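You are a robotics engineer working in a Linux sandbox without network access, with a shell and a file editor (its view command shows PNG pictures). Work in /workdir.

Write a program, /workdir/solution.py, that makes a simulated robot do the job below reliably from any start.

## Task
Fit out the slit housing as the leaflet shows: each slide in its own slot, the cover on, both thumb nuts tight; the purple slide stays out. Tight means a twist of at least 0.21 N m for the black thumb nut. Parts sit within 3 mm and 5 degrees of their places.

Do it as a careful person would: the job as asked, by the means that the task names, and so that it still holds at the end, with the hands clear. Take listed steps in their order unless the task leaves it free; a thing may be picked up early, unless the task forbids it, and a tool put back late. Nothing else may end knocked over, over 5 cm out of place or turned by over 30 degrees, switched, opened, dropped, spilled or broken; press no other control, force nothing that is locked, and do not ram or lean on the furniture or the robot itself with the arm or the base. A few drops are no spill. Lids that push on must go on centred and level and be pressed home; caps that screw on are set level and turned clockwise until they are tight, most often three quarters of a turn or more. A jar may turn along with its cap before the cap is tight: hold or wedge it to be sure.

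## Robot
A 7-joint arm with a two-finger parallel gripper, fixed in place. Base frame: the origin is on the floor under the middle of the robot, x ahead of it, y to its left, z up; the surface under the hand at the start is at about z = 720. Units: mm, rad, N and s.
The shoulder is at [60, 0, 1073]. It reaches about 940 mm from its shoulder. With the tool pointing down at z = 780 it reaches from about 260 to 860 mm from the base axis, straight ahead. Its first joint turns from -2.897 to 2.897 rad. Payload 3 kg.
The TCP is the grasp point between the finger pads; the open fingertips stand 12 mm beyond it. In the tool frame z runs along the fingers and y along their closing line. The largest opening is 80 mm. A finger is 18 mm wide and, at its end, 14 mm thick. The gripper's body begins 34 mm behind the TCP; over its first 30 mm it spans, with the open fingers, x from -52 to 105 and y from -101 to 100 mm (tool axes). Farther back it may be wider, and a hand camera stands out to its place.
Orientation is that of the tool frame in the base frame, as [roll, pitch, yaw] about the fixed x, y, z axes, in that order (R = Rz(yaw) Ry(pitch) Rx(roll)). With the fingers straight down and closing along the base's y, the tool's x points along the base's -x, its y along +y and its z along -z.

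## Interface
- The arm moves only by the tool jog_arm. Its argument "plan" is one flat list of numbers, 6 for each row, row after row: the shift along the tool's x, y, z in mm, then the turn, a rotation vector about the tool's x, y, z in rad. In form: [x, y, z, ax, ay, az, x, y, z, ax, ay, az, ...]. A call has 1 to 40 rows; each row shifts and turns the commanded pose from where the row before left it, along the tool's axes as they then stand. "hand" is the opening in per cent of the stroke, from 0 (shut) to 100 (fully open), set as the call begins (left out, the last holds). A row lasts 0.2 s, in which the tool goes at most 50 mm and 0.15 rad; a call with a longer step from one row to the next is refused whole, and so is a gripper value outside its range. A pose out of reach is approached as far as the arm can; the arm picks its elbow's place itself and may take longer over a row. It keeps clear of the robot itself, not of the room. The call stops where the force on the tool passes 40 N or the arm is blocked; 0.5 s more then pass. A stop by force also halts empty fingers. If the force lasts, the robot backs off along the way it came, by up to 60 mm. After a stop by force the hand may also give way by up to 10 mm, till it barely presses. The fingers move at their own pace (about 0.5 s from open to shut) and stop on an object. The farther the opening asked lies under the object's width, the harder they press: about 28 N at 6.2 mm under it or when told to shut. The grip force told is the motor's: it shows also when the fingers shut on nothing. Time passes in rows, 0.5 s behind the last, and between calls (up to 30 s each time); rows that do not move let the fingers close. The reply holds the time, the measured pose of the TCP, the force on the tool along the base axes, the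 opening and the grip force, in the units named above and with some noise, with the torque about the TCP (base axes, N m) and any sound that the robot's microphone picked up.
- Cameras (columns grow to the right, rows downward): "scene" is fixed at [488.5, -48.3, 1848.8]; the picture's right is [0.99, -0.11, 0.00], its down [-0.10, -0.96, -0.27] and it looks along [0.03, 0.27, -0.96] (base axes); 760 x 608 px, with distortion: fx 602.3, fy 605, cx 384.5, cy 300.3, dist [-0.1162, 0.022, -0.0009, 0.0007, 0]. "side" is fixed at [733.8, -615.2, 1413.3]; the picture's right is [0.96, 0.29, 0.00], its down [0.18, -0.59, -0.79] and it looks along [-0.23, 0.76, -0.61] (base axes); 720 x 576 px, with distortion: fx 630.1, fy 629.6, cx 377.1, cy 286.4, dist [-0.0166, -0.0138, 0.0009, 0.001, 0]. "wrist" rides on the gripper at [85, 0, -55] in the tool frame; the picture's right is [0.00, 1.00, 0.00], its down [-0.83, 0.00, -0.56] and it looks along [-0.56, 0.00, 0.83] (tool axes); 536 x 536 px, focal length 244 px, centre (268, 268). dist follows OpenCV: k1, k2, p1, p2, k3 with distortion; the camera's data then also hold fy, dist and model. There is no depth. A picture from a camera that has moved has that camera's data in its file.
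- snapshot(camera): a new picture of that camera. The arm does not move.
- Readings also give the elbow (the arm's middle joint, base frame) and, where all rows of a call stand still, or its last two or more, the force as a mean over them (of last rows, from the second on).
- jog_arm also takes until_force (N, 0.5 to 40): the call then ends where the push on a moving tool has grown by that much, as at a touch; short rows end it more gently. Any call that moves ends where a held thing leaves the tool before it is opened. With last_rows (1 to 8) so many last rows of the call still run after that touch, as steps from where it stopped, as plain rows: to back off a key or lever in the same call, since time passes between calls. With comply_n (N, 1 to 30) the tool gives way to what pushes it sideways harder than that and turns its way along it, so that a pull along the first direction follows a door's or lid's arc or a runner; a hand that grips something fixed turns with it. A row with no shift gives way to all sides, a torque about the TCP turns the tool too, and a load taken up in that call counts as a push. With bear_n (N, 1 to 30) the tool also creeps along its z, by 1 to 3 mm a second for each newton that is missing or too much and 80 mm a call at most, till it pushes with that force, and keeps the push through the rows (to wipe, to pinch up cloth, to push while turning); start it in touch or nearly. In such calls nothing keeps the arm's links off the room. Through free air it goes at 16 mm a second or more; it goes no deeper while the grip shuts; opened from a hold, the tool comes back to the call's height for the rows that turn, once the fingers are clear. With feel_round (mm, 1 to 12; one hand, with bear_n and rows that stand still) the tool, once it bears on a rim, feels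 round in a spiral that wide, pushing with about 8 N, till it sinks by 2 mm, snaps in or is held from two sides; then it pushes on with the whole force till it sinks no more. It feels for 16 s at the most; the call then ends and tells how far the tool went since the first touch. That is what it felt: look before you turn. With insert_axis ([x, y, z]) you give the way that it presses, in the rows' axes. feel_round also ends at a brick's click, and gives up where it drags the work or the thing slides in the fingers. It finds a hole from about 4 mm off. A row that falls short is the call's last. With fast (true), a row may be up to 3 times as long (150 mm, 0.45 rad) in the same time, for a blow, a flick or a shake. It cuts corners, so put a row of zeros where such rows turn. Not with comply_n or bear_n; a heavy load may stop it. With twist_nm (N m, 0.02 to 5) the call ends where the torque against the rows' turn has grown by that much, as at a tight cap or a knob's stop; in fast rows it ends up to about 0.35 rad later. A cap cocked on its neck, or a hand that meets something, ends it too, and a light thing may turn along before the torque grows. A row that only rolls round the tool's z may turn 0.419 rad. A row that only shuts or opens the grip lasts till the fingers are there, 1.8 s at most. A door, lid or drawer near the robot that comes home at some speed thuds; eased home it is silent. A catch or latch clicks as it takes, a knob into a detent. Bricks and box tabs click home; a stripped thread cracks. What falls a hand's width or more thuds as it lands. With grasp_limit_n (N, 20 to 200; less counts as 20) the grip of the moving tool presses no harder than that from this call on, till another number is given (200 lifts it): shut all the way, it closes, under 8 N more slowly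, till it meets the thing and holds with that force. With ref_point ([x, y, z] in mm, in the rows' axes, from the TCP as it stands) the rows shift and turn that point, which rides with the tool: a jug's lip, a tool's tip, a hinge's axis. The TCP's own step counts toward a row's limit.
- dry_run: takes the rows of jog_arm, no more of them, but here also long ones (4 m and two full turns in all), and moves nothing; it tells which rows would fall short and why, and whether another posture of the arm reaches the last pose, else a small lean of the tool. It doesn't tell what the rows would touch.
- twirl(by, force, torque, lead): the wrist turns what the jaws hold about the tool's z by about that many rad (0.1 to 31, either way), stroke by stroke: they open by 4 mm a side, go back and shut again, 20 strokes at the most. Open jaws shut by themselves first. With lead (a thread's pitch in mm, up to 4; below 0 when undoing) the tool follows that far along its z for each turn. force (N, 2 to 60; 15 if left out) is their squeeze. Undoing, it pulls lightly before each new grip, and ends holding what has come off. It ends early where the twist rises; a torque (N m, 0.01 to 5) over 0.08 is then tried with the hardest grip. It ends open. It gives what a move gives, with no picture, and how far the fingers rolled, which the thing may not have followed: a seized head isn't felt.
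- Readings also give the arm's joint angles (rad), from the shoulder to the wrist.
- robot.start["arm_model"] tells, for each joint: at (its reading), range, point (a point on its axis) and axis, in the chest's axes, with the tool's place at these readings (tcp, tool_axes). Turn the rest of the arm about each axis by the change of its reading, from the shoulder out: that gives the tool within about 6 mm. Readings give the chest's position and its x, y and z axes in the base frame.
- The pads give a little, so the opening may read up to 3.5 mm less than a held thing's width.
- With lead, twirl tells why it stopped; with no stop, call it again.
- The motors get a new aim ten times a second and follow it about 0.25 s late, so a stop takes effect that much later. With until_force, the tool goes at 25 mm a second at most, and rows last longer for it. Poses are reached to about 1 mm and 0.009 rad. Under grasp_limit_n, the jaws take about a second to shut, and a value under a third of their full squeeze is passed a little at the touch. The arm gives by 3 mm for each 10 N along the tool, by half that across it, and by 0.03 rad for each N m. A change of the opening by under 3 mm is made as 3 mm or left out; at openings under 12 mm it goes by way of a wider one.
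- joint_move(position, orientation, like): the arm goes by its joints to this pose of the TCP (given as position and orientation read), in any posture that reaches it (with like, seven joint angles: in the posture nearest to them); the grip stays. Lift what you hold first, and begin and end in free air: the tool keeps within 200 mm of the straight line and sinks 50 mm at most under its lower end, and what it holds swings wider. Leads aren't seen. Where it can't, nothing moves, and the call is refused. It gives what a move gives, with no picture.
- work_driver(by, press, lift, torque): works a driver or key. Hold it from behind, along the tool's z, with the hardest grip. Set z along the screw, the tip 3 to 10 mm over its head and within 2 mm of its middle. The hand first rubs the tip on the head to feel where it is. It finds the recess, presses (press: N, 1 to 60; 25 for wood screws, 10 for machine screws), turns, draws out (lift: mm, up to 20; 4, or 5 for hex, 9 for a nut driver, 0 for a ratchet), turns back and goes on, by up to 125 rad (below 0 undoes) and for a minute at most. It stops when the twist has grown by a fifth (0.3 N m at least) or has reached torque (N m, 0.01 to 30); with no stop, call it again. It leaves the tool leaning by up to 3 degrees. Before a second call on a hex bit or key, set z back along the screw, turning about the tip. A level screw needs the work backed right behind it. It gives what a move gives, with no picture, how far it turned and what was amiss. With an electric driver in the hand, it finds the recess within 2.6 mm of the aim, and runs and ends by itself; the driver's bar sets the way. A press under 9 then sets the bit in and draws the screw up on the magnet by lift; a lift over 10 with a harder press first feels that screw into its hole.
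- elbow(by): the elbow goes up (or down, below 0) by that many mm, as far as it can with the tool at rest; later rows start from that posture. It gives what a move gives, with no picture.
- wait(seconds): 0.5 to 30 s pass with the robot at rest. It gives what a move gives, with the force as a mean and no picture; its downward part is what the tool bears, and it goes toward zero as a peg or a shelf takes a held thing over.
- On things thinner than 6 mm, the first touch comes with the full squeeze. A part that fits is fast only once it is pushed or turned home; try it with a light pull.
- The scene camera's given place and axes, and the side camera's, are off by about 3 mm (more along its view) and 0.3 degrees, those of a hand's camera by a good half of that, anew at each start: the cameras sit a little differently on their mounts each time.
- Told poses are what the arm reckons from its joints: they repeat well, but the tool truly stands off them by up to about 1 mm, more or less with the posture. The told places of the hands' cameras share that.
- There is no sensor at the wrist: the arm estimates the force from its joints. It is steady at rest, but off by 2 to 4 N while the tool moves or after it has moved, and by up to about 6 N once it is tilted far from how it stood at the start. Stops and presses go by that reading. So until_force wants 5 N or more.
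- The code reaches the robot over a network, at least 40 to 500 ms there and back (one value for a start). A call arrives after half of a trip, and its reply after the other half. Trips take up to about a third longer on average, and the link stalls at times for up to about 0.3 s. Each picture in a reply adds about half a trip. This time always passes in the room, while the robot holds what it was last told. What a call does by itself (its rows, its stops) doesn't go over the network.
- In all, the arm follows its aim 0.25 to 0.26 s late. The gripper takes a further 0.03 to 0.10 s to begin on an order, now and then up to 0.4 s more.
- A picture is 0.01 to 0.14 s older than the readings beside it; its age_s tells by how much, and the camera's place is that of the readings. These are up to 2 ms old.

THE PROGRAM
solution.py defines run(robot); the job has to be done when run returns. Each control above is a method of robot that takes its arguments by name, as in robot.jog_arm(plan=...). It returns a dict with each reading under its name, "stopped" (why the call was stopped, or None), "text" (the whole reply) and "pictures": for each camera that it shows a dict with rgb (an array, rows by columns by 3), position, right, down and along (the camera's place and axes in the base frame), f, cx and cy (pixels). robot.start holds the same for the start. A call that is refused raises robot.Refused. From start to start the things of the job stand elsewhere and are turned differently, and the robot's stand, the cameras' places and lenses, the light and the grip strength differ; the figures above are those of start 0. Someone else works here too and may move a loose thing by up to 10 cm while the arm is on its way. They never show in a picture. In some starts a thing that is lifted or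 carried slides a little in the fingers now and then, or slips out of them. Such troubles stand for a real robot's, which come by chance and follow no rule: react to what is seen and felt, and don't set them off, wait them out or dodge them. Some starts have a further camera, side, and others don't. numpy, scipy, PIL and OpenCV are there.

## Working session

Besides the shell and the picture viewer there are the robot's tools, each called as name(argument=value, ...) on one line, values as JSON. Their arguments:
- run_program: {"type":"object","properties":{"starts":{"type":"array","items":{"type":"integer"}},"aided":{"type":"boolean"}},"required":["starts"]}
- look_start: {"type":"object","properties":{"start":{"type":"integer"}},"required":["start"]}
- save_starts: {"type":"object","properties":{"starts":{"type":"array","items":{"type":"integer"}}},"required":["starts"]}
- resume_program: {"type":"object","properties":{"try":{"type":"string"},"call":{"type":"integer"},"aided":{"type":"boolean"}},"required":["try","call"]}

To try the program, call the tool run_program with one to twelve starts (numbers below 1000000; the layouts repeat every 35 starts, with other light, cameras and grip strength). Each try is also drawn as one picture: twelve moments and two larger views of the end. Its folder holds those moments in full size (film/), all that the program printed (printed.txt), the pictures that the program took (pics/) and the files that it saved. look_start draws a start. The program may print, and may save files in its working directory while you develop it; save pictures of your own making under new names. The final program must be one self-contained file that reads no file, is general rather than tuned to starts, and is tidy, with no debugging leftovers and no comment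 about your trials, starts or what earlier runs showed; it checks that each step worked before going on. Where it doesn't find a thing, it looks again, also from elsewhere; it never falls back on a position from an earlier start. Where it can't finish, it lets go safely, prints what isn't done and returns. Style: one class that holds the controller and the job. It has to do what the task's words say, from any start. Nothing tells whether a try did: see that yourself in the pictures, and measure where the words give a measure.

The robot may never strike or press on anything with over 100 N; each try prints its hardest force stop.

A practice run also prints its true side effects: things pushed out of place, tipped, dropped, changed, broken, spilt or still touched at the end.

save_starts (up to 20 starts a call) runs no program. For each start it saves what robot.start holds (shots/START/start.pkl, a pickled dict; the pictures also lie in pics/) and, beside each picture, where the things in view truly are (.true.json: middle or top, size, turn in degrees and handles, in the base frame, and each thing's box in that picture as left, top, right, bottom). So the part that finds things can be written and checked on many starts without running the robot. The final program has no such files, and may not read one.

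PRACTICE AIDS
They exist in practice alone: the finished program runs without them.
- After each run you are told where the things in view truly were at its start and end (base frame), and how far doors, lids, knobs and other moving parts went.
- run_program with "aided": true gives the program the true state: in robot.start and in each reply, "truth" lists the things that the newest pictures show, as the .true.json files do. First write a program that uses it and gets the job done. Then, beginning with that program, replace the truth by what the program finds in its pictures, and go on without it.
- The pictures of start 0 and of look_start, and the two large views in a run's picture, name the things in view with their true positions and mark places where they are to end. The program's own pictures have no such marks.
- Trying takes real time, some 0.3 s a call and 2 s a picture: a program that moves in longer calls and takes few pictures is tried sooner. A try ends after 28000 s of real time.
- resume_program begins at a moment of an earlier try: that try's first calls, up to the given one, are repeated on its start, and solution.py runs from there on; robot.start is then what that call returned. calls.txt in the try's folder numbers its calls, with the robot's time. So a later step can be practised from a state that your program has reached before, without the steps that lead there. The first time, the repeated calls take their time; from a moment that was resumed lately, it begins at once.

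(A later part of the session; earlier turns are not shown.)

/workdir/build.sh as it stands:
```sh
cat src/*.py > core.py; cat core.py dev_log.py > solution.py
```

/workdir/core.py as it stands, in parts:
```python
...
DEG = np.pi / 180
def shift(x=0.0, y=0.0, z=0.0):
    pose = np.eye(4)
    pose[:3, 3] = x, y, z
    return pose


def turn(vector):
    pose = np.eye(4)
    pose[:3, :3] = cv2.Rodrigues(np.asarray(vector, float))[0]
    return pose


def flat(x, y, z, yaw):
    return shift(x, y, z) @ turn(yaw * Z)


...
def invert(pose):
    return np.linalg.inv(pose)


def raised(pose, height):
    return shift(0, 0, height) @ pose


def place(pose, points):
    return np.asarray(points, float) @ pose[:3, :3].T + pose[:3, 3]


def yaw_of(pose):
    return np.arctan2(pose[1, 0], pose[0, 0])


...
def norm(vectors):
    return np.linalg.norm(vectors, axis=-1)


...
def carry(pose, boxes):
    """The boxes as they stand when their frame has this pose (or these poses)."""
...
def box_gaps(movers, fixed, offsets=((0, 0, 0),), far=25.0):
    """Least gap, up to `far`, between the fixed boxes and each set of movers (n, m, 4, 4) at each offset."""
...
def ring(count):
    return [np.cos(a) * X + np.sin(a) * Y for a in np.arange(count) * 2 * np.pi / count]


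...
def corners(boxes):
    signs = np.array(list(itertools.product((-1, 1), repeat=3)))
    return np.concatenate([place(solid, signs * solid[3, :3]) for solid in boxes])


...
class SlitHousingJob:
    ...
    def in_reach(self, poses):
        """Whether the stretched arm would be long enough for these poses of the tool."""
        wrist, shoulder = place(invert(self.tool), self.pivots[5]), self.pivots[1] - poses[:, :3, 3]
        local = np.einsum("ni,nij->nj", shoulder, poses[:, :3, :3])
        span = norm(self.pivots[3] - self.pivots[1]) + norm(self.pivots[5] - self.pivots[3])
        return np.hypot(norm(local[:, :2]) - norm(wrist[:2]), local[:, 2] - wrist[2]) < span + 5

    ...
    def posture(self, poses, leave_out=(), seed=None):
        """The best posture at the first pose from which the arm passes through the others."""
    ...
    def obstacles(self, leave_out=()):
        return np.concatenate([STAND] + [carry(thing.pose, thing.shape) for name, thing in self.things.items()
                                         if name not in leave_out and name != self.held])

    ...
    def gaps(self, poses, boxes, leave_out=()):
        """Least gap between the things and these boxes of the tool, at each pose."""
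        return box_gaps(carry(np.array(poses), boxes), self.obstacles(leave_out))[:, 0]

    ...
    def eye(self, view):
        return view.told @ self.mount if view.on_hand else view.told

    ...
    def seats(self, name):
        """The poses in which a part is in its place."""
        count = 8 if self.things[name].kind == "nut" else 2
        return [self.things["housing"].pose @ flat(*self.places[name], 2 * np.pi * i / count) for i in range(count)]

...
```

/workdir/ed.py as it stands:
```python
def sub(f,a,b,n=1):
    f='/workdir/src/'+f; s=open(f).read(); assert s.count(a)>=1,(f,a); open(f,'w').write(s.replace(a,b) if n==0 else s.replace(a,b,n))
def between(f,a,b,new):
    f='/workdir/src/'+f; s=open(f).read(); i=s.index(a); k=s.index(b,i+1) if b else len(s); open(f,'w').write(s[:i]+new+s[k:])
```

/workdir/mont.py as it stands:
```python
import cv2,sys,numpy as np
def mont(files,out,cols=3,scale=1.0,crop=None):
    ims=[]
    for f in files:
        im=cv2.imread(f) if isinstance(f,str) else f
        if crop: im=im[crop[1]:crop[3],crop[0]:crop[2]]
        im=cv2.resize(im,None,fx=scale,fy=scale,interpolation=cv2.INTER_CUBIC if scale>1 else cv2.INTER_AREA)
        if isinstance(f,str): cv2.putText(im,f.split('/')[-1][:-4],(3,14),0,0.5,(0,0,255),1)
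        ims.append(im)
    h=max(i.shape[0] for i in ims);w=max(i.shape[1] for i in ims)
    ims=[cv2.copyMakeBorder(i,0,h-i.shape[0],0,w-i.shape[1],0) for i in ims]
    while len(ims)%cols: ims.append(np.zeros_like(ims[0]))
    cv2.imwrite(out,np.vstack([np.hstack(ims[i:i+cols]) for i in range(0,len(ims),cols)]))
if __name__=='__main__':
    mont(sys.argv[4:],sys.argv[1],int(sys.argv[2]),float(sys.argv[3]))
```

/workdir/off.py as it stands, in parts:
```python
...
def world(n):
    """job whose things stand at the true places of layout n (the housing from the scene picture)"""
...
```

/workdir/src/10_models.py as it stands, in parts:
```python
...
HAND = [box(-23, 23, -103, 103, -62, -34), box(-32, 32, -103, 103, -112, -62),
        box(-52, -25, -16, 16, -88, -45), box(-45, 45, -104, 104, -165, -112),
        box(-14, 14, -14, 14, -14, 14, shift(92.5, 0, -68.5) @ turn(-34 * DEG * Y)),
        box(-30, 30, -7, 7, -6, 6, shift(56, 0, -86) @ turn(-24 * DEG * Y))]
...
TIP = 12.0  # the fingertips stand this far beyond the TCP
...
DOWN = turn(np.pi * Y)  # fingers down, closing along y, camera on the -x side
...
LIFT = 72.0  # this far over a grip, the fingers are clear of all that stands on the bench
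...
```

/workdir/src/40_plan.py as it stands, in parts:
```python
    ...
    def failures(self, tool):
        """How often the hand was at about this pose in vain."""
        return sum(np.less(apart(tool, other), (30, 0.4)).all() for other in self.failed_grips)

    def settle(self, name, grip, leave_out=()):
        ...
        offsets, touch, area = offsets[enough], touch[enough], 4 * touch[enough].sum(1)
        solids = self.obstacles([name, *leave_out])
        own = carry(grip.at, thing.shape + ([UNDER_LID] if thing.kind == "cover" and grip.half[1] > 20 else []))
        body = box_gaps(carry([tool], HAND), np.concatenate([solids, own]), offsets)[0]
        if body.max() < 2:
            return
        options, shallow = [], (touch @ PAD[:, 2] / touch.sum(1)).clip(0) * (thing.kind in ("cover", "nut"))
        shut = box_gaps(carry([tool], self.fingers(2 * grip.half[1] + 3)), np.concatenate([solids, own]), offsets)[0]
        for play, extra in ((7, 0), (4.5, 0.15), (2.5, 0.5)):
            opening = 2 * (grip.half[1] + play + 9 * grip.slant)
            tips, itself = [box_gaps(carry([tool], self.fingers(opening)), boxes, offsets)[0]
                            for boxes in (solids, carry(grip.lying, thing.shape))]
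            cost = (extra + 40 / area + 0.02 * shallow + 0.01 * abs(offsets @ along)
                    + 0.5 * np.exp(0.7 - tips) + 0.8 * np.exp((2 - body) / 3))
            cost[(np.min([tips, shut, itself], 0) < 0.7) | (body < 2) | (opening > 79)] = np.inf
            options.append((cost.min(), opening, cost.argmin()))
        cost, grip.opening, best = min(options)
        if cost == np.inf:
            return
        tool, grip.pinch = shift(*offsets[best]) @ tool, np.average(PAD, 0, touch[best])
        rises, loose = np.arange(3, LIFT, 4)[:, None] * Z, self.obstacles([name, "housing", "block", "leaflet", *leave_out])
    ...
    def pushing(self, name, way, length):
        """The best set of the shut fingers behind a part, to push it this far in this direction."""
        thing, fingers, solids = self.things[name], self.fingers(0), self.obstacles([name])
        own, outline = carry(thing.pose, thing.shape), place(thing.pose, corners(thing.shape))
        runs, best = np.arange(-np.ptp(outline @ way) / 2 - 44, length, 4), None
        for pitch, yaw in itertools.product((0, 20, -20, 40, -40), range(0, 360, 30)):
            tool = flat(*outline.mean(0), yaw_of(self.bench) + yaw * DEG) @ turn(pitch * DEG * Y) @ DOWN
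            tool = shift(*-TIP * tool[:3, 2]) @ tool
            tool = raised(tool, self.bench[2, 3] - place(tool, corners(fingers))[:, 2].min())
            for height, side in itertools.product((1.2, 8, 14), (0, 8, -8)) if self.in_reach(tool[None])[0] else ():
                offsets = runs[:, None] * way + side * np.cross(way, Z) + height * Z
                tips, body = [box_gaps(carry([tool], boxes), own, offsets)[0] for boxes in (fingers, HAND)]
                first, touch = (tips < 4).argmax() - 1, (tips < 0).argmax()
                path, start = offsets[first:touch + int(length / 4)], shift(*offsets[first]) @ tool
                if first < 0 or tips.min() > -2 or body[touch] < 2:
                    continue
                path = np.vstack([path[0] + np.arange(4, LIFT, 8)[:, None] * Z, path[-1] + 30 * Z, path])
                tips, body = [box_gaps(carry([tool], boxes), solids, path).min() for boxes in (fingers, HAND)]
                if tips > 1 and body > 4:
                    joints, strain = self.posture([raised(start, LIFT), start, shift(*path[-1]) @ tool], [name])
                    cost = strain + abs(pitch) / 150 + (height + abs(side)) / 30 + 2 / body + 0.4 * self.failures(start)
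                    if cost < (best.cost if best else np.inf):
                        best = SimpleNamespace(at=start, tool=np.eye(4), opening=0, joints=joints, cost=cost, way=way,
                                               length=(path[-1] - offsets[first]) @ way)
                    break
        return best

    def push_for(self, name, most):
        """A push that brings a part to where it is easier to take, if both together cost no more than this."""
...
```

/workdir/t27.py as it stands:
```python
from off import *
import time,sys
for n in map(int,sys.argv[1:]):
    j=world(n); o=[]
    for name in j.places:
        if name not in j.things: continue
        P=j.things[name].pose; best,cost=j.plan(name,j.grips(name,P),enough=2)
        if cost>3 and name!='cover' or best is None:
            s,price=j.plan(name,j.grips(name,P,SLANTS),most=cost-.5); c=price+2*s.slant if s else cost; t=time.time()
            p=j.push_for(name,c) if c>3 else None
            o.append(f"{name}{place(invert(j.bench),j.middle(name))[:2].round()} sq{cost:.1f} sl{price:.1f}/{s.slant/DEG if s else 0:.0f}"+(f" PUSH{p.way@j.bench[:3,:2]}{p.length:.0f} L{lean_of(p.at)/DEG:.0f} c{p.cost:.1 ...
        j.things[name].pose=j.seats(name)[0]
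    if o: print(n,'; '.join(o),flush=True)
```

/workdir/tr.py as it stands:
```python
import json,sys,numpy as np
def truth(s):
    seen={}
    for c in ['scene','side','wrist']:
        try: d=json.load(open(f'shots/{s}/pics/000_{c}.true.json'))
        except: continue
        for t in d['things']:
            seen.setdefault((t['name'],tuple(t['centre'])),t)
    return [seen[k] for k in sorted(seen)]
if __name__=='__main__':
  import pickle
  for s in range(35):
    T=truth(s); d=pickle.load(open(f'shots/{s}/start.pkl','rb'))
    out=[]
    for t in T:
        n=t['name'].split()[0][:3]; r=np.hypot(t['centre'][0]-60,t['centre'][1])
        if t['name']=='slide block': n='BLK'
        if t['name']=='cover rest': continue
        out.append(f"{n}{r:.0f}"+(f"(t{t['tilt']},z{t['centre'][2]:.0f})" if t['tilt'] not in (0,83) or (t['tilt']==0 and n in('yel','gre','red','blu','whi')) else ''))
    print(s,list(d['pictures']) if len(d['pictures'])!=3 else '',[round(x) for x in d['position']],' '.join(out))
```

```bash
cd /workdir && export OMP_NUM_THREADS=1 OPENBLAS_NUM_THREADS=1 && cat > /tmp/e.py <<'E'
from ed import *
sub('40_plan.py','''        for pitch, yaw in itertools.product((0, 20, -20, 40, -40), range(0, 360, 30)):
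            tool = flat(*outline.mean(0), yaw_of(self.bench) + yaw * DEG) @ turn(pitch * DEG * Y) @ DOWN
''','''        leans = [0 * Z] + [angle * DEG * axis for angle in (12, 22, 34, 46) for axis in ring(12)]
        for lean, yaw in itertools.product(leans, range(0, 360, 20)):
            tool = flat(*outline.mean(0), yaw_of(self.bench) + yaw * DEG) @ turn(lean) @ DOWN
''')
sub('40_plan.py','''            for height, side in itertools.product((1.2, 8, 14), (0, 8, -8)) if self.in_reach(tool[None])[0] else ():
''','''            if best and best.cost < 0.6 + norm(lean) or not self.in_reach((shift(*-20 * way) @ tool)[None])[0]:
                continue
            for height, side in itertools.product((1.2, 8, 14), (0, 8, -8)):
''')
sub('40_plan.py','strain + abs(pitch) / 150 +','strain + norm(lean) +')
E
PYTHONPATH=/workdir python3 /tmp/e.py && sh build.sh && (python3 t27.py 4 8 > /tmp/a.txt & python3 t27.py 30 33; wait; cat /tmp/a.txt)
```

```text
30 white[-294.  248.] sqinf sl3.8/16 nopush 12s
33 second cassette[-214.  243.] sqinf slinf/0 nopush 7s; white[-439.  178.] sqinf sl3.9/44 nopush 10s
4 green[-256.  194.] sqinf sl3.3/40 nopush 10s
8 red[61. 54.] sqinf sl1.8/36 nopush 13s
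```

```bash
cd /workdir && export OMP_NUM_THREADS=1 OPENBLAS_NUM_THREADS=1 && cat > t29.py <<'E'
from off import *
import time,sys
n,name=int(sys.argv[1]),sys.argv[2]
self=j=world(n)
for o in j.places:
    if o==name: break
    if o in j.things: j.things[o].pose=j.seats(o)[0]
P=place(j.bench,(float(sys.argv[3]),float(sys.argv[4]),0))
thing, fingers, solids = self.things[name], self.fingers(0), self.obstacles([name])
print('span',norm(self.pivots[3] - self.pivots[1]) , norm(self.pivots[5] - self.pivots[3]),place(invert(self.tool), self.pivots[5]))
for angle in (0,8,16,24,32,40,48):
  for d in range(0,360,30) if angle else [0]:
    o=[]
    for yaw in range(0,360,20):
        tool = shift(*P)@turn(yaw_of(self.bench)*Z)@turn(angle*DEG*np.array([-np.sin(d*DEG),np.cos(d*DEG),0]))@turn(yaw*DEG*Z) @ DOWN
        tool = shift(*-TIP * tool[:3, 2]) @ tool
        tool = raised(tool, 1.2+self.bench[2, 3] - place(tool, corners(fingers))[:, 2].min())
        if not self.in_reach(tool[None])[0]: continue
        g=self.gaps([tool],HAND,[name])[0]
        if g<0: continue
        o.append(f'{yaw}:{g:.0f},{self.posture([raised(tool,LIFT),tool],[name])[1]:.1f},{self.posture([tool],list(j.things))[1]:.1f}')
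    if o: print(angle,d,' '.join(o[:7]))
E
python3 t29.py 4 green -285 232
```

```text
span 326.6072414668236 392.8038509220381 [  57.33  -66.72 -206.97]
40 270 240:0,1.0,1.0
```

```bash
cd /workdir && export OMP_NUM_THREADS=1 OPENBLAS_NUM_THREADS=1 && sed -i 's/1.2+self.bench/4+self.bench/; s/range(0,360,20)/range(0,360,10)/; s/(0,8,16,24,32,40,48)/(0,12,18,22,26,32,40,48)/; s/range(0,360,30) if/range(0,360,15) if/' t29.py && (python3 t29.py 4 green -250 217; echo; python3 t29.py 4 green -230 200)
```

```text
span 326.6072414668236 392.8038509220381 [  57.33  -66.72 -206.97]
18 270 0:18,inf,inf 10:17,inf,inf 20:10,inf,inf 170:0,inf,inf 180:11,inf,inf 190:20,inf,inf 200:10,inf,inf
18 285 0:11,2.3,2.3 10:12,1.3,1.3 20:4,0.9,0.9 170:1,0.8,0.8 180:11,0.8,0.8 190:12,0.8,0.8 200:4,0.8,0.8
18 300 10:2,0.9,0.9 190:2,0.7,0.7
22 255 0:13,inf,inf 10:14,inf,inf 20:16,inf,inf 30:3,inf,inf 180:1,inf,inf 190:11,inf,inf 200:16,inf,inf
22 270 0:13,2.2,2.2 10:13,1.1,1.1 20:10,0.6,0.6 180:6,0.4,0.4 190:13,0.3,0.3 200:10,0.3,0.3 350:11,inf,inf
22 285 0:7,1.1,1.1 10:11,0.4,0.4 20:3,0.2,0.2 180:7,0.1,0.1 190:11,0.1,0.1 200:3,0.1,0.1
26 255 0:6,inf,inf 10:7,2.2,2.2 20:10,1.3,1.3 30:4,0.7,0.7 190:5,0.6,0.6 200:10,0.6,0.6 210:4,0.6,0.6
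26 270 0:6,1.7,1.8 10:6,0.8,0.8 20:7,0.3,0.3 180:3,0.1,0.1 190:6,0.1,0.1 200:7,0.1,0.1 350:6,2.4,2.4
26 285 0:3,0.7,0.7 10:6,0.3,0.2 20:2,0.1,0.1 180:3,0.0,0.0 190:6,0.0,0.0 200:2,0.0,0.0
32 240 10:2,inf,inf 20:7,inf,inf 30:9,inf,inf 200:7,inf,inf 210:9,inf,inf
32 255 20:0,1.1,1.1 30:4,0.5,0.5 200:0,0.2,0.2 210:4,0.2,0.2
40 240 210:3,1.7,1.7 220:1,1.9,1.9
48 240 220:2,1.1,1.1

span 326.6072414668236 392.8038509220381 [  57.33  -66.72 -206.97]
12 255 0:4,2.8,2.8 10:7,1.7,1.7 20:1,1.1,1.0 180:0,1.0,1.0 190:9,0.9,0.9 200:1,0.9,0.9 350:5,inf,inf
12 270 0:2,1.5,1.5 10:4,0.7,0.7 180:3,0.3,0.3 190:4,0.3,0.3
18 240 0:12,3.2,3.2 10:12,1.8,1.8 20:6,1.0,1.0 190:1,0.7,0.7 200:6,0.7,0.7 340:4,3.1,3.1 350:14,inf,inf
18 255 0:6,1.6,1.6 10:4,0.7,0.7 20:2,0.2,0.2 190:2,0.0,0.0 200:2,0.0,0.0 350:6,inf,inf
18 270 10:0,0.3,0.3 190:1,0.0,0.0
22 240 0:14,2.8,2.8 10:14,1.5,1.5 20:7,0.7,0.7 200:5,0.2,0.2 340:7,1.7,1.7 350:14,inf,inf
22 255 0:7,1.5,1.5 10:5,0.6,0.6 20:2,0.2,0.2 200:2,0.0,0.0 350:7,2.1,2.1
26 240 0:8,2.9,inf 10:12,1.6,1.6 20:8,0.7,0.7 340:4,0.9,0.9 350:7,2.1,2.1
26 255 0:6,1.6,1.6 10:6,0.7,0.7 20:2,0.3,0.3 350:6,1.3,1.3
32 225 0:4,inf,inf 10:10,inf,inf 20:9,inf,inf 30:3,inf,inf 210:6,inf,inf 350:0,inf,inf
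32 240 10:2,2.0,2.0 20:7,1.0,1.0
32 255 20:0,0.4,0.4
40 225 210:3,inf,inf 220:2,inf,inf
48 225 210:8,inf,inf 220:7,inf,inf 230:2,inf,inf
```

```bash
cd /workdir && export OMP_NUM_THREADS=1 OPENBLAS_NUM_THREADS=1 && cat > /tmp/e.py <<'E'
from ed import *
between('40_plan.py','    def pushing(self','    def push_for(self','''    def pushing(self, name, way, length):
        """The best set of the shut fingers behind a part, to push it this far in this direction."""
        thing, fingers, solids = self.things[name], self.fingers(0), self.obstacles([name])
        own, outline = carry(thing.pose, thing.shape), place(thing.pose, corners(thing.shape))
        runs, best = np.arange(-np.ptp(outline @ way) / 2 - 44, length + 20, 4)[:, None] * way, None
        leans = [0 * Z] + [angle * DEG * axis for angle in (12, 22, 34, 46) for axis in ring(16)]
        for lean, yaw in itertools.product(leans, range(0, 360, 15)):
            tool = flat(*outline.mean(0), 0) @ turn(lean) @ turn((yaw_of(self.bench) + yaw * DEG) * Z) @ DOWN @ shift(0, 0, -TIP)
            tool = raised(tool, self.bench[2, 3] - place(tool, corners(fingers))[:, 2].min())
            if not self.in_reach(tool[None])[0] or box_gaps(carry([tool], HAND), solids, [-20 * way]).min() < -20:
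                continue
            for side, height in itertools.product((0, 9, -9, 18, -18), (1.2, 5, 12)):
                guess, offsets = norm(lean) + (height + abs(side)) / 30, runs + side * np.cross(way, Z) + height * Z
                if best and best.cost < guess + 0.4:
                    continue
                tips, body = [box_gaps(carry([tool], boxes), own, offsets)[0] for boxes in (fingers, HAND)]
                first, touch = (tips < 4).argmax() - 1, (tips < 0).argmax()
                path, start = offsets[first:touch + int(length / 4)], shift(*offsets[first]) @ tool
                if first < 0 or tips.min() > -2 or body[touch] < 2:
                    continue
                path = np.vstack([path[0] + np.arange(4, LIFT, 8)[:, None] * Z, path[-1] + 30 * Z, path])
                tips, body = [box_gaps(carry([tool], boxes), solids, path).min() for boxes in (fingers, HAND)]
                if tips > 1 and body > 4:
                    joints, strain = self.posture([raised(start, LIFT), start, shift(*path[-1]) @ tool], [name])
                    cost = guess + strain + 2 / body + 0.4 * self.failures(start)
                    if cost < (best.cost if best else np.inf):
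                        best = SimpleNamespace(at=start, tool=np.eye(4), opening=0, joints=joints, cost=cost, way=way,
                                               length=(path[-1] - offsets[first]) @ way)
        return best

''')
E
PYTHONPATH=/workdir python3 /tmp/e.py && sh build.sh && (timeout 500 python3 t27.py 4 8 > /tmp/a.txt & timeout 500 python3 t27.py 30 33; wait; cat /tmp/a.txt)
```

```text
30 white[-294.  248.] sqinf sl3.8/16 PUSH[-0.5  -0.87]88 L46 c2.6 51s
33 second cassette[-214.  243.] sqinf slinf/0 nopush 5s; white[-439.  178.] sqinf sl3.9/44 PUSH[-0. -1.]88 L46 c2.3 135s
4 green[-256.  194.] sqinf sl3.3/40 PUSH[-0.87 -0.5 ]88 L22 c2.7 12s
8 red[61. 54.] sqinf sl1.8/36 nopush 13s
```

```bash
cd /workdir && export OMP_NUM_THREADS=1 OPENBLAS_NUM_THREADS=1 && cat > /tmp/e.py <<'E'
from ed import *
sub('40_plan.py','''        for play, extra in ((7, 0), (4.5, 0.15), (2.5, 0.5)):
''','''        lying = carry(grip.lying, thing.shape)
        grazing = bool(grip.slant) * sum(box_gaps(carry([raised(tool, 4)], [pad]), lying, offsets)[0] > 0
                                         for pad in self.fingers(2 * grip.half[1] - 4)[::3])
        for play, extra in ((7, 0), (4.5, 0.15), (2.5, 0.5)):
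''')
sub('40_plan.py','''boxes, offsets)[0]
                            for boxes in (solids, carry(grip.lying, thing.shape))]
            cost = (extra + 40 / area + 0.02 * shallow + 0.01''','''boxes, offsets)[0] for boxes in (solids, lying)]
            cost = (extra + 40 / area + 0.02 * shallow + 1.5 * grazing + 0.01''')
E
PYTHONPATH=/workdir python3 /tmp/e.py && sh build.sh && timeout 500 python3 t27.py 4 2 27 28
```

```text
4 green[-256.  194.] sqinf sl4.1/20 PUSH[-0.87 -0.5 ]88 L22 c2.7 11s
2 blue[-296.  172.] sq3.3 sl1.7/24 0s
28 yellow[-230.  233.] sqinf sl1.2/8 0s
```

run_program(starts=[4,31,34,20])

```text
start 4: the program ran to its end; ended at 1333 s after 637 calls; force stops 0; side effects: none; picture: runs/036_start4/film.png
truly, at the start (base frame, mm): yellow attenuator slide middle [318.0, 607.0, 728.0], turned -135.0 degrees; green nickel filter slide middle [315.0, 802.0, 725.0], turned -59.0 degrees; red divergence slit slide middle [33.0, 722.0, 725.0], turned 109.0 degrees; blue beam mask slide middle [222.0, 780.0, 725.0], turned 124.0 degrees; white scatter slit slide middle [219.0, 528.0, 728.0], turned 10.0 degrees; brass foil cassette middle [159.0, 566.0, 749.0], turned 173.0 degrees; brass foil cassette middle [274.0, 680.0, 749.0], turned 11.0 degrees; slotted cover middle [682.0, 303.0, 737.0], turned 41.0 degrees; black thumb nut middle [502.0, 423.0, 733.0], turned 57.0 degrees; black thumb nut middle [405.0, 343.0, 733.0], turned 3.0 degrees; leaflet middle [529.0, 586.0, 853.0], turned -45.0 degrees; cover rest middle [682.0, 303.0, 727.0], turned -49.0 degrees
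truly, at the end (base frame, mm): yellow attenuator slide middle [337.0, 504.0, 766.0], turned 135.0 degrees; green nickel filter slide middle [354.0, 487.0, 766.0], turned -45.0 degrees; red divergence slit slide middle [371.0, 470.0, 766.0], turned -45.0 degrees; blue beam mask slide middle [388.0, 453.0, 766.0], turned 135.0 degrees; white scatter slit slide middle [405.0, 436.0, 766.0], turned 135.0 degrees; brass foil cassette middle [314.0, 527.0, 766.0], turned -45.0 degrees; brass foil cassette middle [428.0, 412.0, 766.0], turned 135.0 degrees; slotted cover middle [372.0, 470.0, 773.0], turned -45.0 degrees; black thumb nut middle [462.0, 380.0, 789.0], turned 47.0 degrees; black thumb nut middle [281.0, 561.0, 789.0], turned 42.0 degrees; leaflet middle [529.0, 586.0, 853.0], turned -45.0 degrees; purple pinhole slide middle [126.0, 715.0, 759.0], turned -44.0 degrees; slide block middle [138.0, 704.0, 736.0], turned -44.0 degrees
The slit housing is fitted out.

start 31: the program ran to its end; ended at 1564 s after 647 calls; force stops 1, the hardest at 40 N; side effects: none; picture: runs/036_start31/film.png
truly, at the start (base frame, mm): yellow attenuator slide middle [235.0, 702.0, 725.0], turned 62.0 degrees; green nickel filter slide middle [334.0, 623.0, 725.0], turned -73.0 degrees; red divergence slit slide middle [93.0, 517.0, 725.0], turned -40.0 degrees; blue beam mask slide middle [77.0, 467.0, 725.0], turned 159.0 degrees; white scatter slit slide middle [291.0, 505.0, 725.0], turned 67.0 degrees; brass foil cassette middle [261.0, 564.0, 749.0], turned 46.0 degrees; brass foil cassette middle [107.0, 665.0, 749.0], turned 129.0 degrees; slotted cover middle [700.0, 145.0, 737.0], turned 45.0 degrees; black thumb nut middle [538.0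, 157.0, 733.0], turned -126.0 degrees; black thumb nut middle [380.0, 219.0, 733.0], turned 112.0 degrees; purple pinhole slide middle [180.0, 520.0, 759.0], turned -45.0 degrees; slide block middle [191.0, 509.0, 736.0], turned -45.0 degrees
truly, at the end (base frame, mm): yellow attenuator slide middle [372.0, 327.0, 766.0], turned 135.0 degrees; green nickel filter slide middle [389.0, 310.0, 766.0], turned 135.0 degrees; red divergence slit slide middle [406.0, 293.0, 766.0], turned 135.0 degrees; blue beam mask slide middle [423.0, 276.0, 766.0], turned 135.0 degrees; white scatter slit slide middle [440.0, 259.0, 766.0], turned -45.0 degrees; brass foil cassette middle [464.0, 236.0, 766.0], turned 135.0 degrees; brass foil cassette middle [349.0, 350.0, 766.0], turned 135.0 degrees; slotted cover middle [406.0, 294.0, 773.0], turned 135.0 degrees; black thumb nut middle [497.0, 203.0, 789.0], turned -97.0 degrees; black thumb nut middle [316.0, 384.0, 789.0], turned 147.0 degrees; leaflet middle [557.0, 412.0, 853.0], turned -46.0 degrees; purple pinhole slide middle [181.0, 522.0, 759.0], turned -46.0 degrees; slide block middle [192.0, 510.0, 736.0], turned -46.0 degrees; cover rest middle [700.0, 145.0, 727.0], turned -45.0 degrees
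Setback: the cover slipped out of the fingers.
The slit housing is fitted out.

start 34: the program ran to its end; ended at 1269 s after 646 calls; force stops 0; side effects: none; picture: runs/036_start34/film.png
truly, at the start (base frame, mm): yellow attenuator slide middle [376.0, 563.0, 725.0], turned -28.0 degrees; green nickel filter slide middle [425.0, 415.0, 739.0], turned 105.0 degrees; red divergence slit slide middle [397.0, 221.0, 725.0], turned -153.0 degrees; blue beam mask slide middle [321.0, 309.0, 725.0], turned -164.0 degrees; white scatter slit slide middle [506.0, 174.0, 727.0], turned 45.0 degrees; brass foil cassette middle [444.0, 484.0, 749.0], turned -12.0 degrees; brass foil cassette middle [345.0, 726.0, 749.0], turned 90.0 degrees; slotted cover middle [794.0, 78.0, 737.0], turned 46.0 degrees; black thumb nut middle [836.0, -59.0, 733.0], turned -138.0 degrees; black thumb nut middle [904.0, 28.0, 733.0], turned -68.0 degrees; purple pinhole slide middle [286.0, 485.0, 759.0], turned -45.0 degrees; slide block middle [297.0, 474.0, 736.0], turned -45.0 degrees
truly, at the end (base frame, mm): yellow attenuator slide middle [478.0, 292.0, 766.0], turned -45.0 degrees; green nickel filter slide middle [496.0, 275.0, 766.0], turned -45.0 degrees; red divergence slit slide middle [512.0, 258.0, 766.0], turned 135.0 degrees; blue beam mask slide middle [530.0, 241.0, 766.0], turned 135.0 degrees; white scatter slit slide middle [546.0, 225.0, 766.0], turned 135.0 degrees; brass foil cassette middle [571.0, 201.0, 766.0], turned 135.0 degrees; brass foil cassette middle [456.0, 316.0, 766.0], turned 135.0 degrees; slotted cover middle [512.0, 258.0, 773.0], turned 135.0 degrees; black thumb nut middle [603.0, 168.0, 789.0], turned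 -11.0 degrees; black thumb nut middle [422.0, 349.0, 789.0], turned 98.0 degrees; leaflet middle [688.0, 315.0, 853.0], turned -41.0 degrees; purple pinhole slide middle [285.0, 485.0, 760.0], turned -45.0 degrees; slide block middle [296.0, 474.0, 736.0], turned -45.0 degrees; cover rest middle [799.0, 75.0, 727.0], turned -47.0 degrees
The slit housing is fitted out.

start 20: the program ran to its end; ended at 1379 s after 644 calls; force stops 0; side effects: none; picture: runs/036_start20/film.png
truly, at the start (base frame, mm): yellow attenuator slide middle [476.0, 279.0, 725.0], turned -17.0 degrees; green nickel filter slide middle [499.0, 505.0, 725.0], turned -125.0 degrees; red divergence slit slide middle [245.0, 656.0, 725.0], turned -9.0 degrees; blue beam mask slide middle [358.0, 376.0, 725.0], turned 69.0 degrees; white scatter slit slide middle [386.0, 721.0, 725.0], turned 42.0 degrees; brass foil cassette middle [587.0, 676.0, 749.0], turned 164.0 degrees; brass foil cassette middle [222.0, 572.0, 749.0], turned -90.0 degrees; slotted cover middle [918.0, 170.0, 737.0], turned 46.0 degrees; black thumb nut middle [617.0, 206.0, 733.0], turned 60.0 degrees; black thumb nut middle [759.0, 179.0, 733.0], turned -93.0 degrees; purple pinhole slide middle [356.0, 556.0, 759.0], turned -45.0 degrees; slide block middle [368.0, 544.0, 736.0], turned -45.0 degrees; leaflet middle [742.0, 445.0, 853.0], turned -45.0 degrees
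truly, at the end (base frame, mm): yellow attenuator slide middle [549.0, 363.0, 766.0], turned -45.0 degrees; green nickel filter slide middle [567.0, 346.0, 766.0], turned -45.0 degrees; red divergence slit slide middle [583.0, 328.0, 766.0], turned 135.0 degrees; blue beam mask slide middle [601.0, 311.0, 766.0], turned 135.0 degrees; white scatter slit slide middle [617.0, 295.0, 766.0], turned 135.0 degrees; brass foil cassette middle [641.0, 271.0, 766.0], turned -45.0 degrees; brass foil cassette middle [526.0, 386.0, 766.0], turned -46.0 degrees; slotted cover middle [583.0, 328.0, 773.0], turned 135.0 degrees; black thumb nut middle [493.0, 419.0, 789.0], turned 53.0 degrees; black thumb nut middle [674.0, 238.0, 789.0], turned -60.0 degrees; leaflet middle [742.0, 445.0, 853.0], turned -45.0 degrees; purple pinhole slide middle [356.0, 556.0, 759.0], turned -45.0 degrees; slide block middle [368.0, 544.0, 736.0], turned -45.0 degrees
The slit housing is fitted out.
```

```bash
cd /workdir; python3 s.py 036; cp core.py core_036.py; grep -n -B3 -A6 SHOVED runs/036_start4/dev.txt | cut -c1-160; grep -n -A22 'PICK cove' runs/036_start31/dev.txt | cut -c1-140 | head -40;  grep -n -A12 'PICK cove' runs/036_start34/dev.txt | cut -c1-140; grep 'force' runs/036_start31/dev.txt | cut -c1-200
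```

```text
036_start4 fcas:w12> scas:w16> yell:w24L2v yell:w16L28>e [192 SHOVED gree (-242.5,217.6,22.1) [-0.9 -0.5] 88 l] gree:w16L29 gree:w16L29>e red:w24L7v red:w16L33>e blue:w16L12v blue:w16L28>e whit:w16L46>f cove:w54L15>f fnut:w27> t19 t17 t4s R t4 R snut:w27L5>f t20 t20 t4 R t1s R END 10 cpu 78s clock 1333s
036_start20 fcas:w12> scas:w16L34S16v scas:w12> yell:w16L2v yell:w16L43>f gree:w16L2v gree:w16L48>f red:w16L33>e blue:w16L2v blue:w16L48>f whit:w16L7v whit:w16L38>f cove:w54L40>fxx fnut:w27>f t18 t17 t6 R t0s R snut:w27> t18 t17 t6s R t4 R END 10 cpu 62s clock 1379s
036_start31 fcas:w12> scas:w12> yell:w16L2v yell:w16L28 yell:w16L28>exx gree:w16L2v gree:w16L53>f red:w16L2v red:w16L48>f blue:w16L48>fx whit:w16L7S12v whit:w16L43>fx cove:w54L15>f [447 cover SLIP] find:cover=0.32@459 find:cover=0.15@459 find:cover=0.31@459 fnut:w27> t19 t17 t5 R t4 r snut:w27> t19 t0[the force on the tool passed] t17 t2s R t4 R END 10 cpu 72s clock 1563s
036_start34 leaflet(57.4,60.1,-0.0)3 fcas:w12> scas:w16L5>f yell:w16L2v yell:w16L38>f gree:w12L19S44v? gree:w12L3 gree:w12L3v? gree:w16L43>f red:w16L38>e blue:w16L48>f whit:w24L2v whit:w16L38>f cove:w54 cove:w54> fnut:w27L20>f t19 t18s R t0s R snut:w27> t20 t19 t0s R END 10 cpu 118s clock 1269s
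56-[176]   housing 0.78/0.78 (-0.5,-0.4,-0.2|-0.0,0.0,0.0)
57-[176]  SITS yell 0.69/0.69 -0.2
58-[183]  confirm gree 0.75/0.75 moved 0.8 [-0.5  0.6 -0. ]
59:[192] SHOVED gree (-242.5,217.6,22.1) [-0.9 -0.5] 88 lean22
60-[207]  find gree 0.83 (-361.1,167.3,0.4) t79
61-[207]  looked round (-329.5,150.4,7.5)
62-[207] PICK gree (-325.3,154.3,20.4) w16 o30 lean29 cost2.0 slant0
63-[215]  confirm gree 0.44/0.56 moved 3.8 [ 0.  -3.6 -0. ]
64-[215] PICK gree (-324.5,152.8,21.9) w16 o30 lean29 cost2.5 slant0
65-[218]  confirm gree 0.58/0.59 moved 0.8 [ 0.4  0.2 -0. ]
139:[422] PICK cove (312.4,100.0,24.0) w54 o68 lean15 cost1.0 slant0
140-[430]  confirm cove 0.78/0.78 moved 0.5 [-0.4 -0.1  0. ]
141-[439]   grip 0.46/0.63 (-0.1,0.0,0.5|0.1,-0.2,-0.0) 
142-[439] INSERT cove lean15 cam+0.3 h0 cost0.1
143-[447]   stop travel insert the held thing left the tool 819.5 0.02
144-[447] SETBACK the cover slipped out of the fingers
145-[459]  find cover 0.32 (13.5,57.1,14.0) -1
146-[459]  find cover 0.15 (40.9,100.1,0.0) 178
147-[459]  find cover 0.31 (-24.1,53.0,30.0) -1
148-[459]  find cover 0.73 (-0.7,0.9,50.0) -0
149-[459]  tilted cover 0.54 (-5.8,85.0,25.6)
150-[459]  tilted cover 0.71 (45.7,72.2,53.5)
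151-[459]  tilted cover 0.57 (4.9,85.9,24.3)
152-[459]  tilted cover 0.68 (2.3,1.8,56.1)
153-[459]  looked round (0.7,0.1,93.3)
154-[465]   housing 0.71/0.71 (0.0,0.9,0.3|-0.0,0.0,-0.0)
155-[465]  SITS cove 0.68/0.68 0.4
156-[465] PICK fnut (33.5,-71.1,20.7) w27 o41 lean0 cost0.6 slant0
157-[469]  confirm fnut 0.69/0.69 moved 0.8 [0.6 0.5 0. ]
158-[485]   grip 0.46/0.75 (-0.5,-0.1,-0.6|0.0,-0.0,0.0) 
159-[485] INSERT fnut lean0 cam-0.0 h0 cost0.0
160-[488]   housing 0.51/0.51 (0.0,-0.5,-0.1|0.0,-0.0,0.0)
161-[488]   grip 0.45/0.72 (-0.0,0.3,0.2|-0.1,0.0,-0.0) 
129:[437] PICK cove (326.4,68.1,25.5) w54 o68 lean0 cost0.8 slant0
130-[441]  confirm cove 0.25/0.80 moved 7.2 [ 2.2 -2.3  0. ]
131:[441] PICK cove (329.4,66.0,25.5) w54 o68 lean0 cost1.0 slant0
132-[444]  confirm cove 0.78/0.78 moved 0.2 [0.1 0.1 0. ]
133-[453]   grip 0.43/0.56 (0.2,-0.2,0.1|0.1,-0.0,0.2) 
134-[453] INSERT cove lean0 cam-0.0 h3 cost0.0
135-[459]   grip 0.56/0.73 (-0.2,0.1,0.2|0.1,-0.1,-0.1) 
136-[465]   caught True (0.1,0.2,1.6|-0.1,-0.0,0.0)
137-[466]   grip 0.59/0.84 (0.3,-0.0,-0.4|-0.3,0.3,-0.2) 
138-[466]   caught True (-0.2,0.3,1.9|0.1,0.3,0.2)
139-[477]   housing 0.55/0.55 (0.0,0.3,0.1|-0.0,0.0,-0.0)
140-[477]  SITS cove 0.65/0.65 0.3
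141-[477] PICK fnut (439.4,113.8,19.2) w27 o41 lean20 cost0.7 slant0
142-[484]  confirm fnut 0.66/0.66 moved 0.8 [ 0.7 -0.4 -0. ]
143-[493]   grip 0.36/0.58 (-0.3,-0.3,-0.3|0.1,0.0,-0.0) 
[602]   twirl 22.5 0.0 0 800.0 27.0 the force on the tool passed its limit at 40 N (the readings are from after the stop); the commanded pose is now the measured one
```

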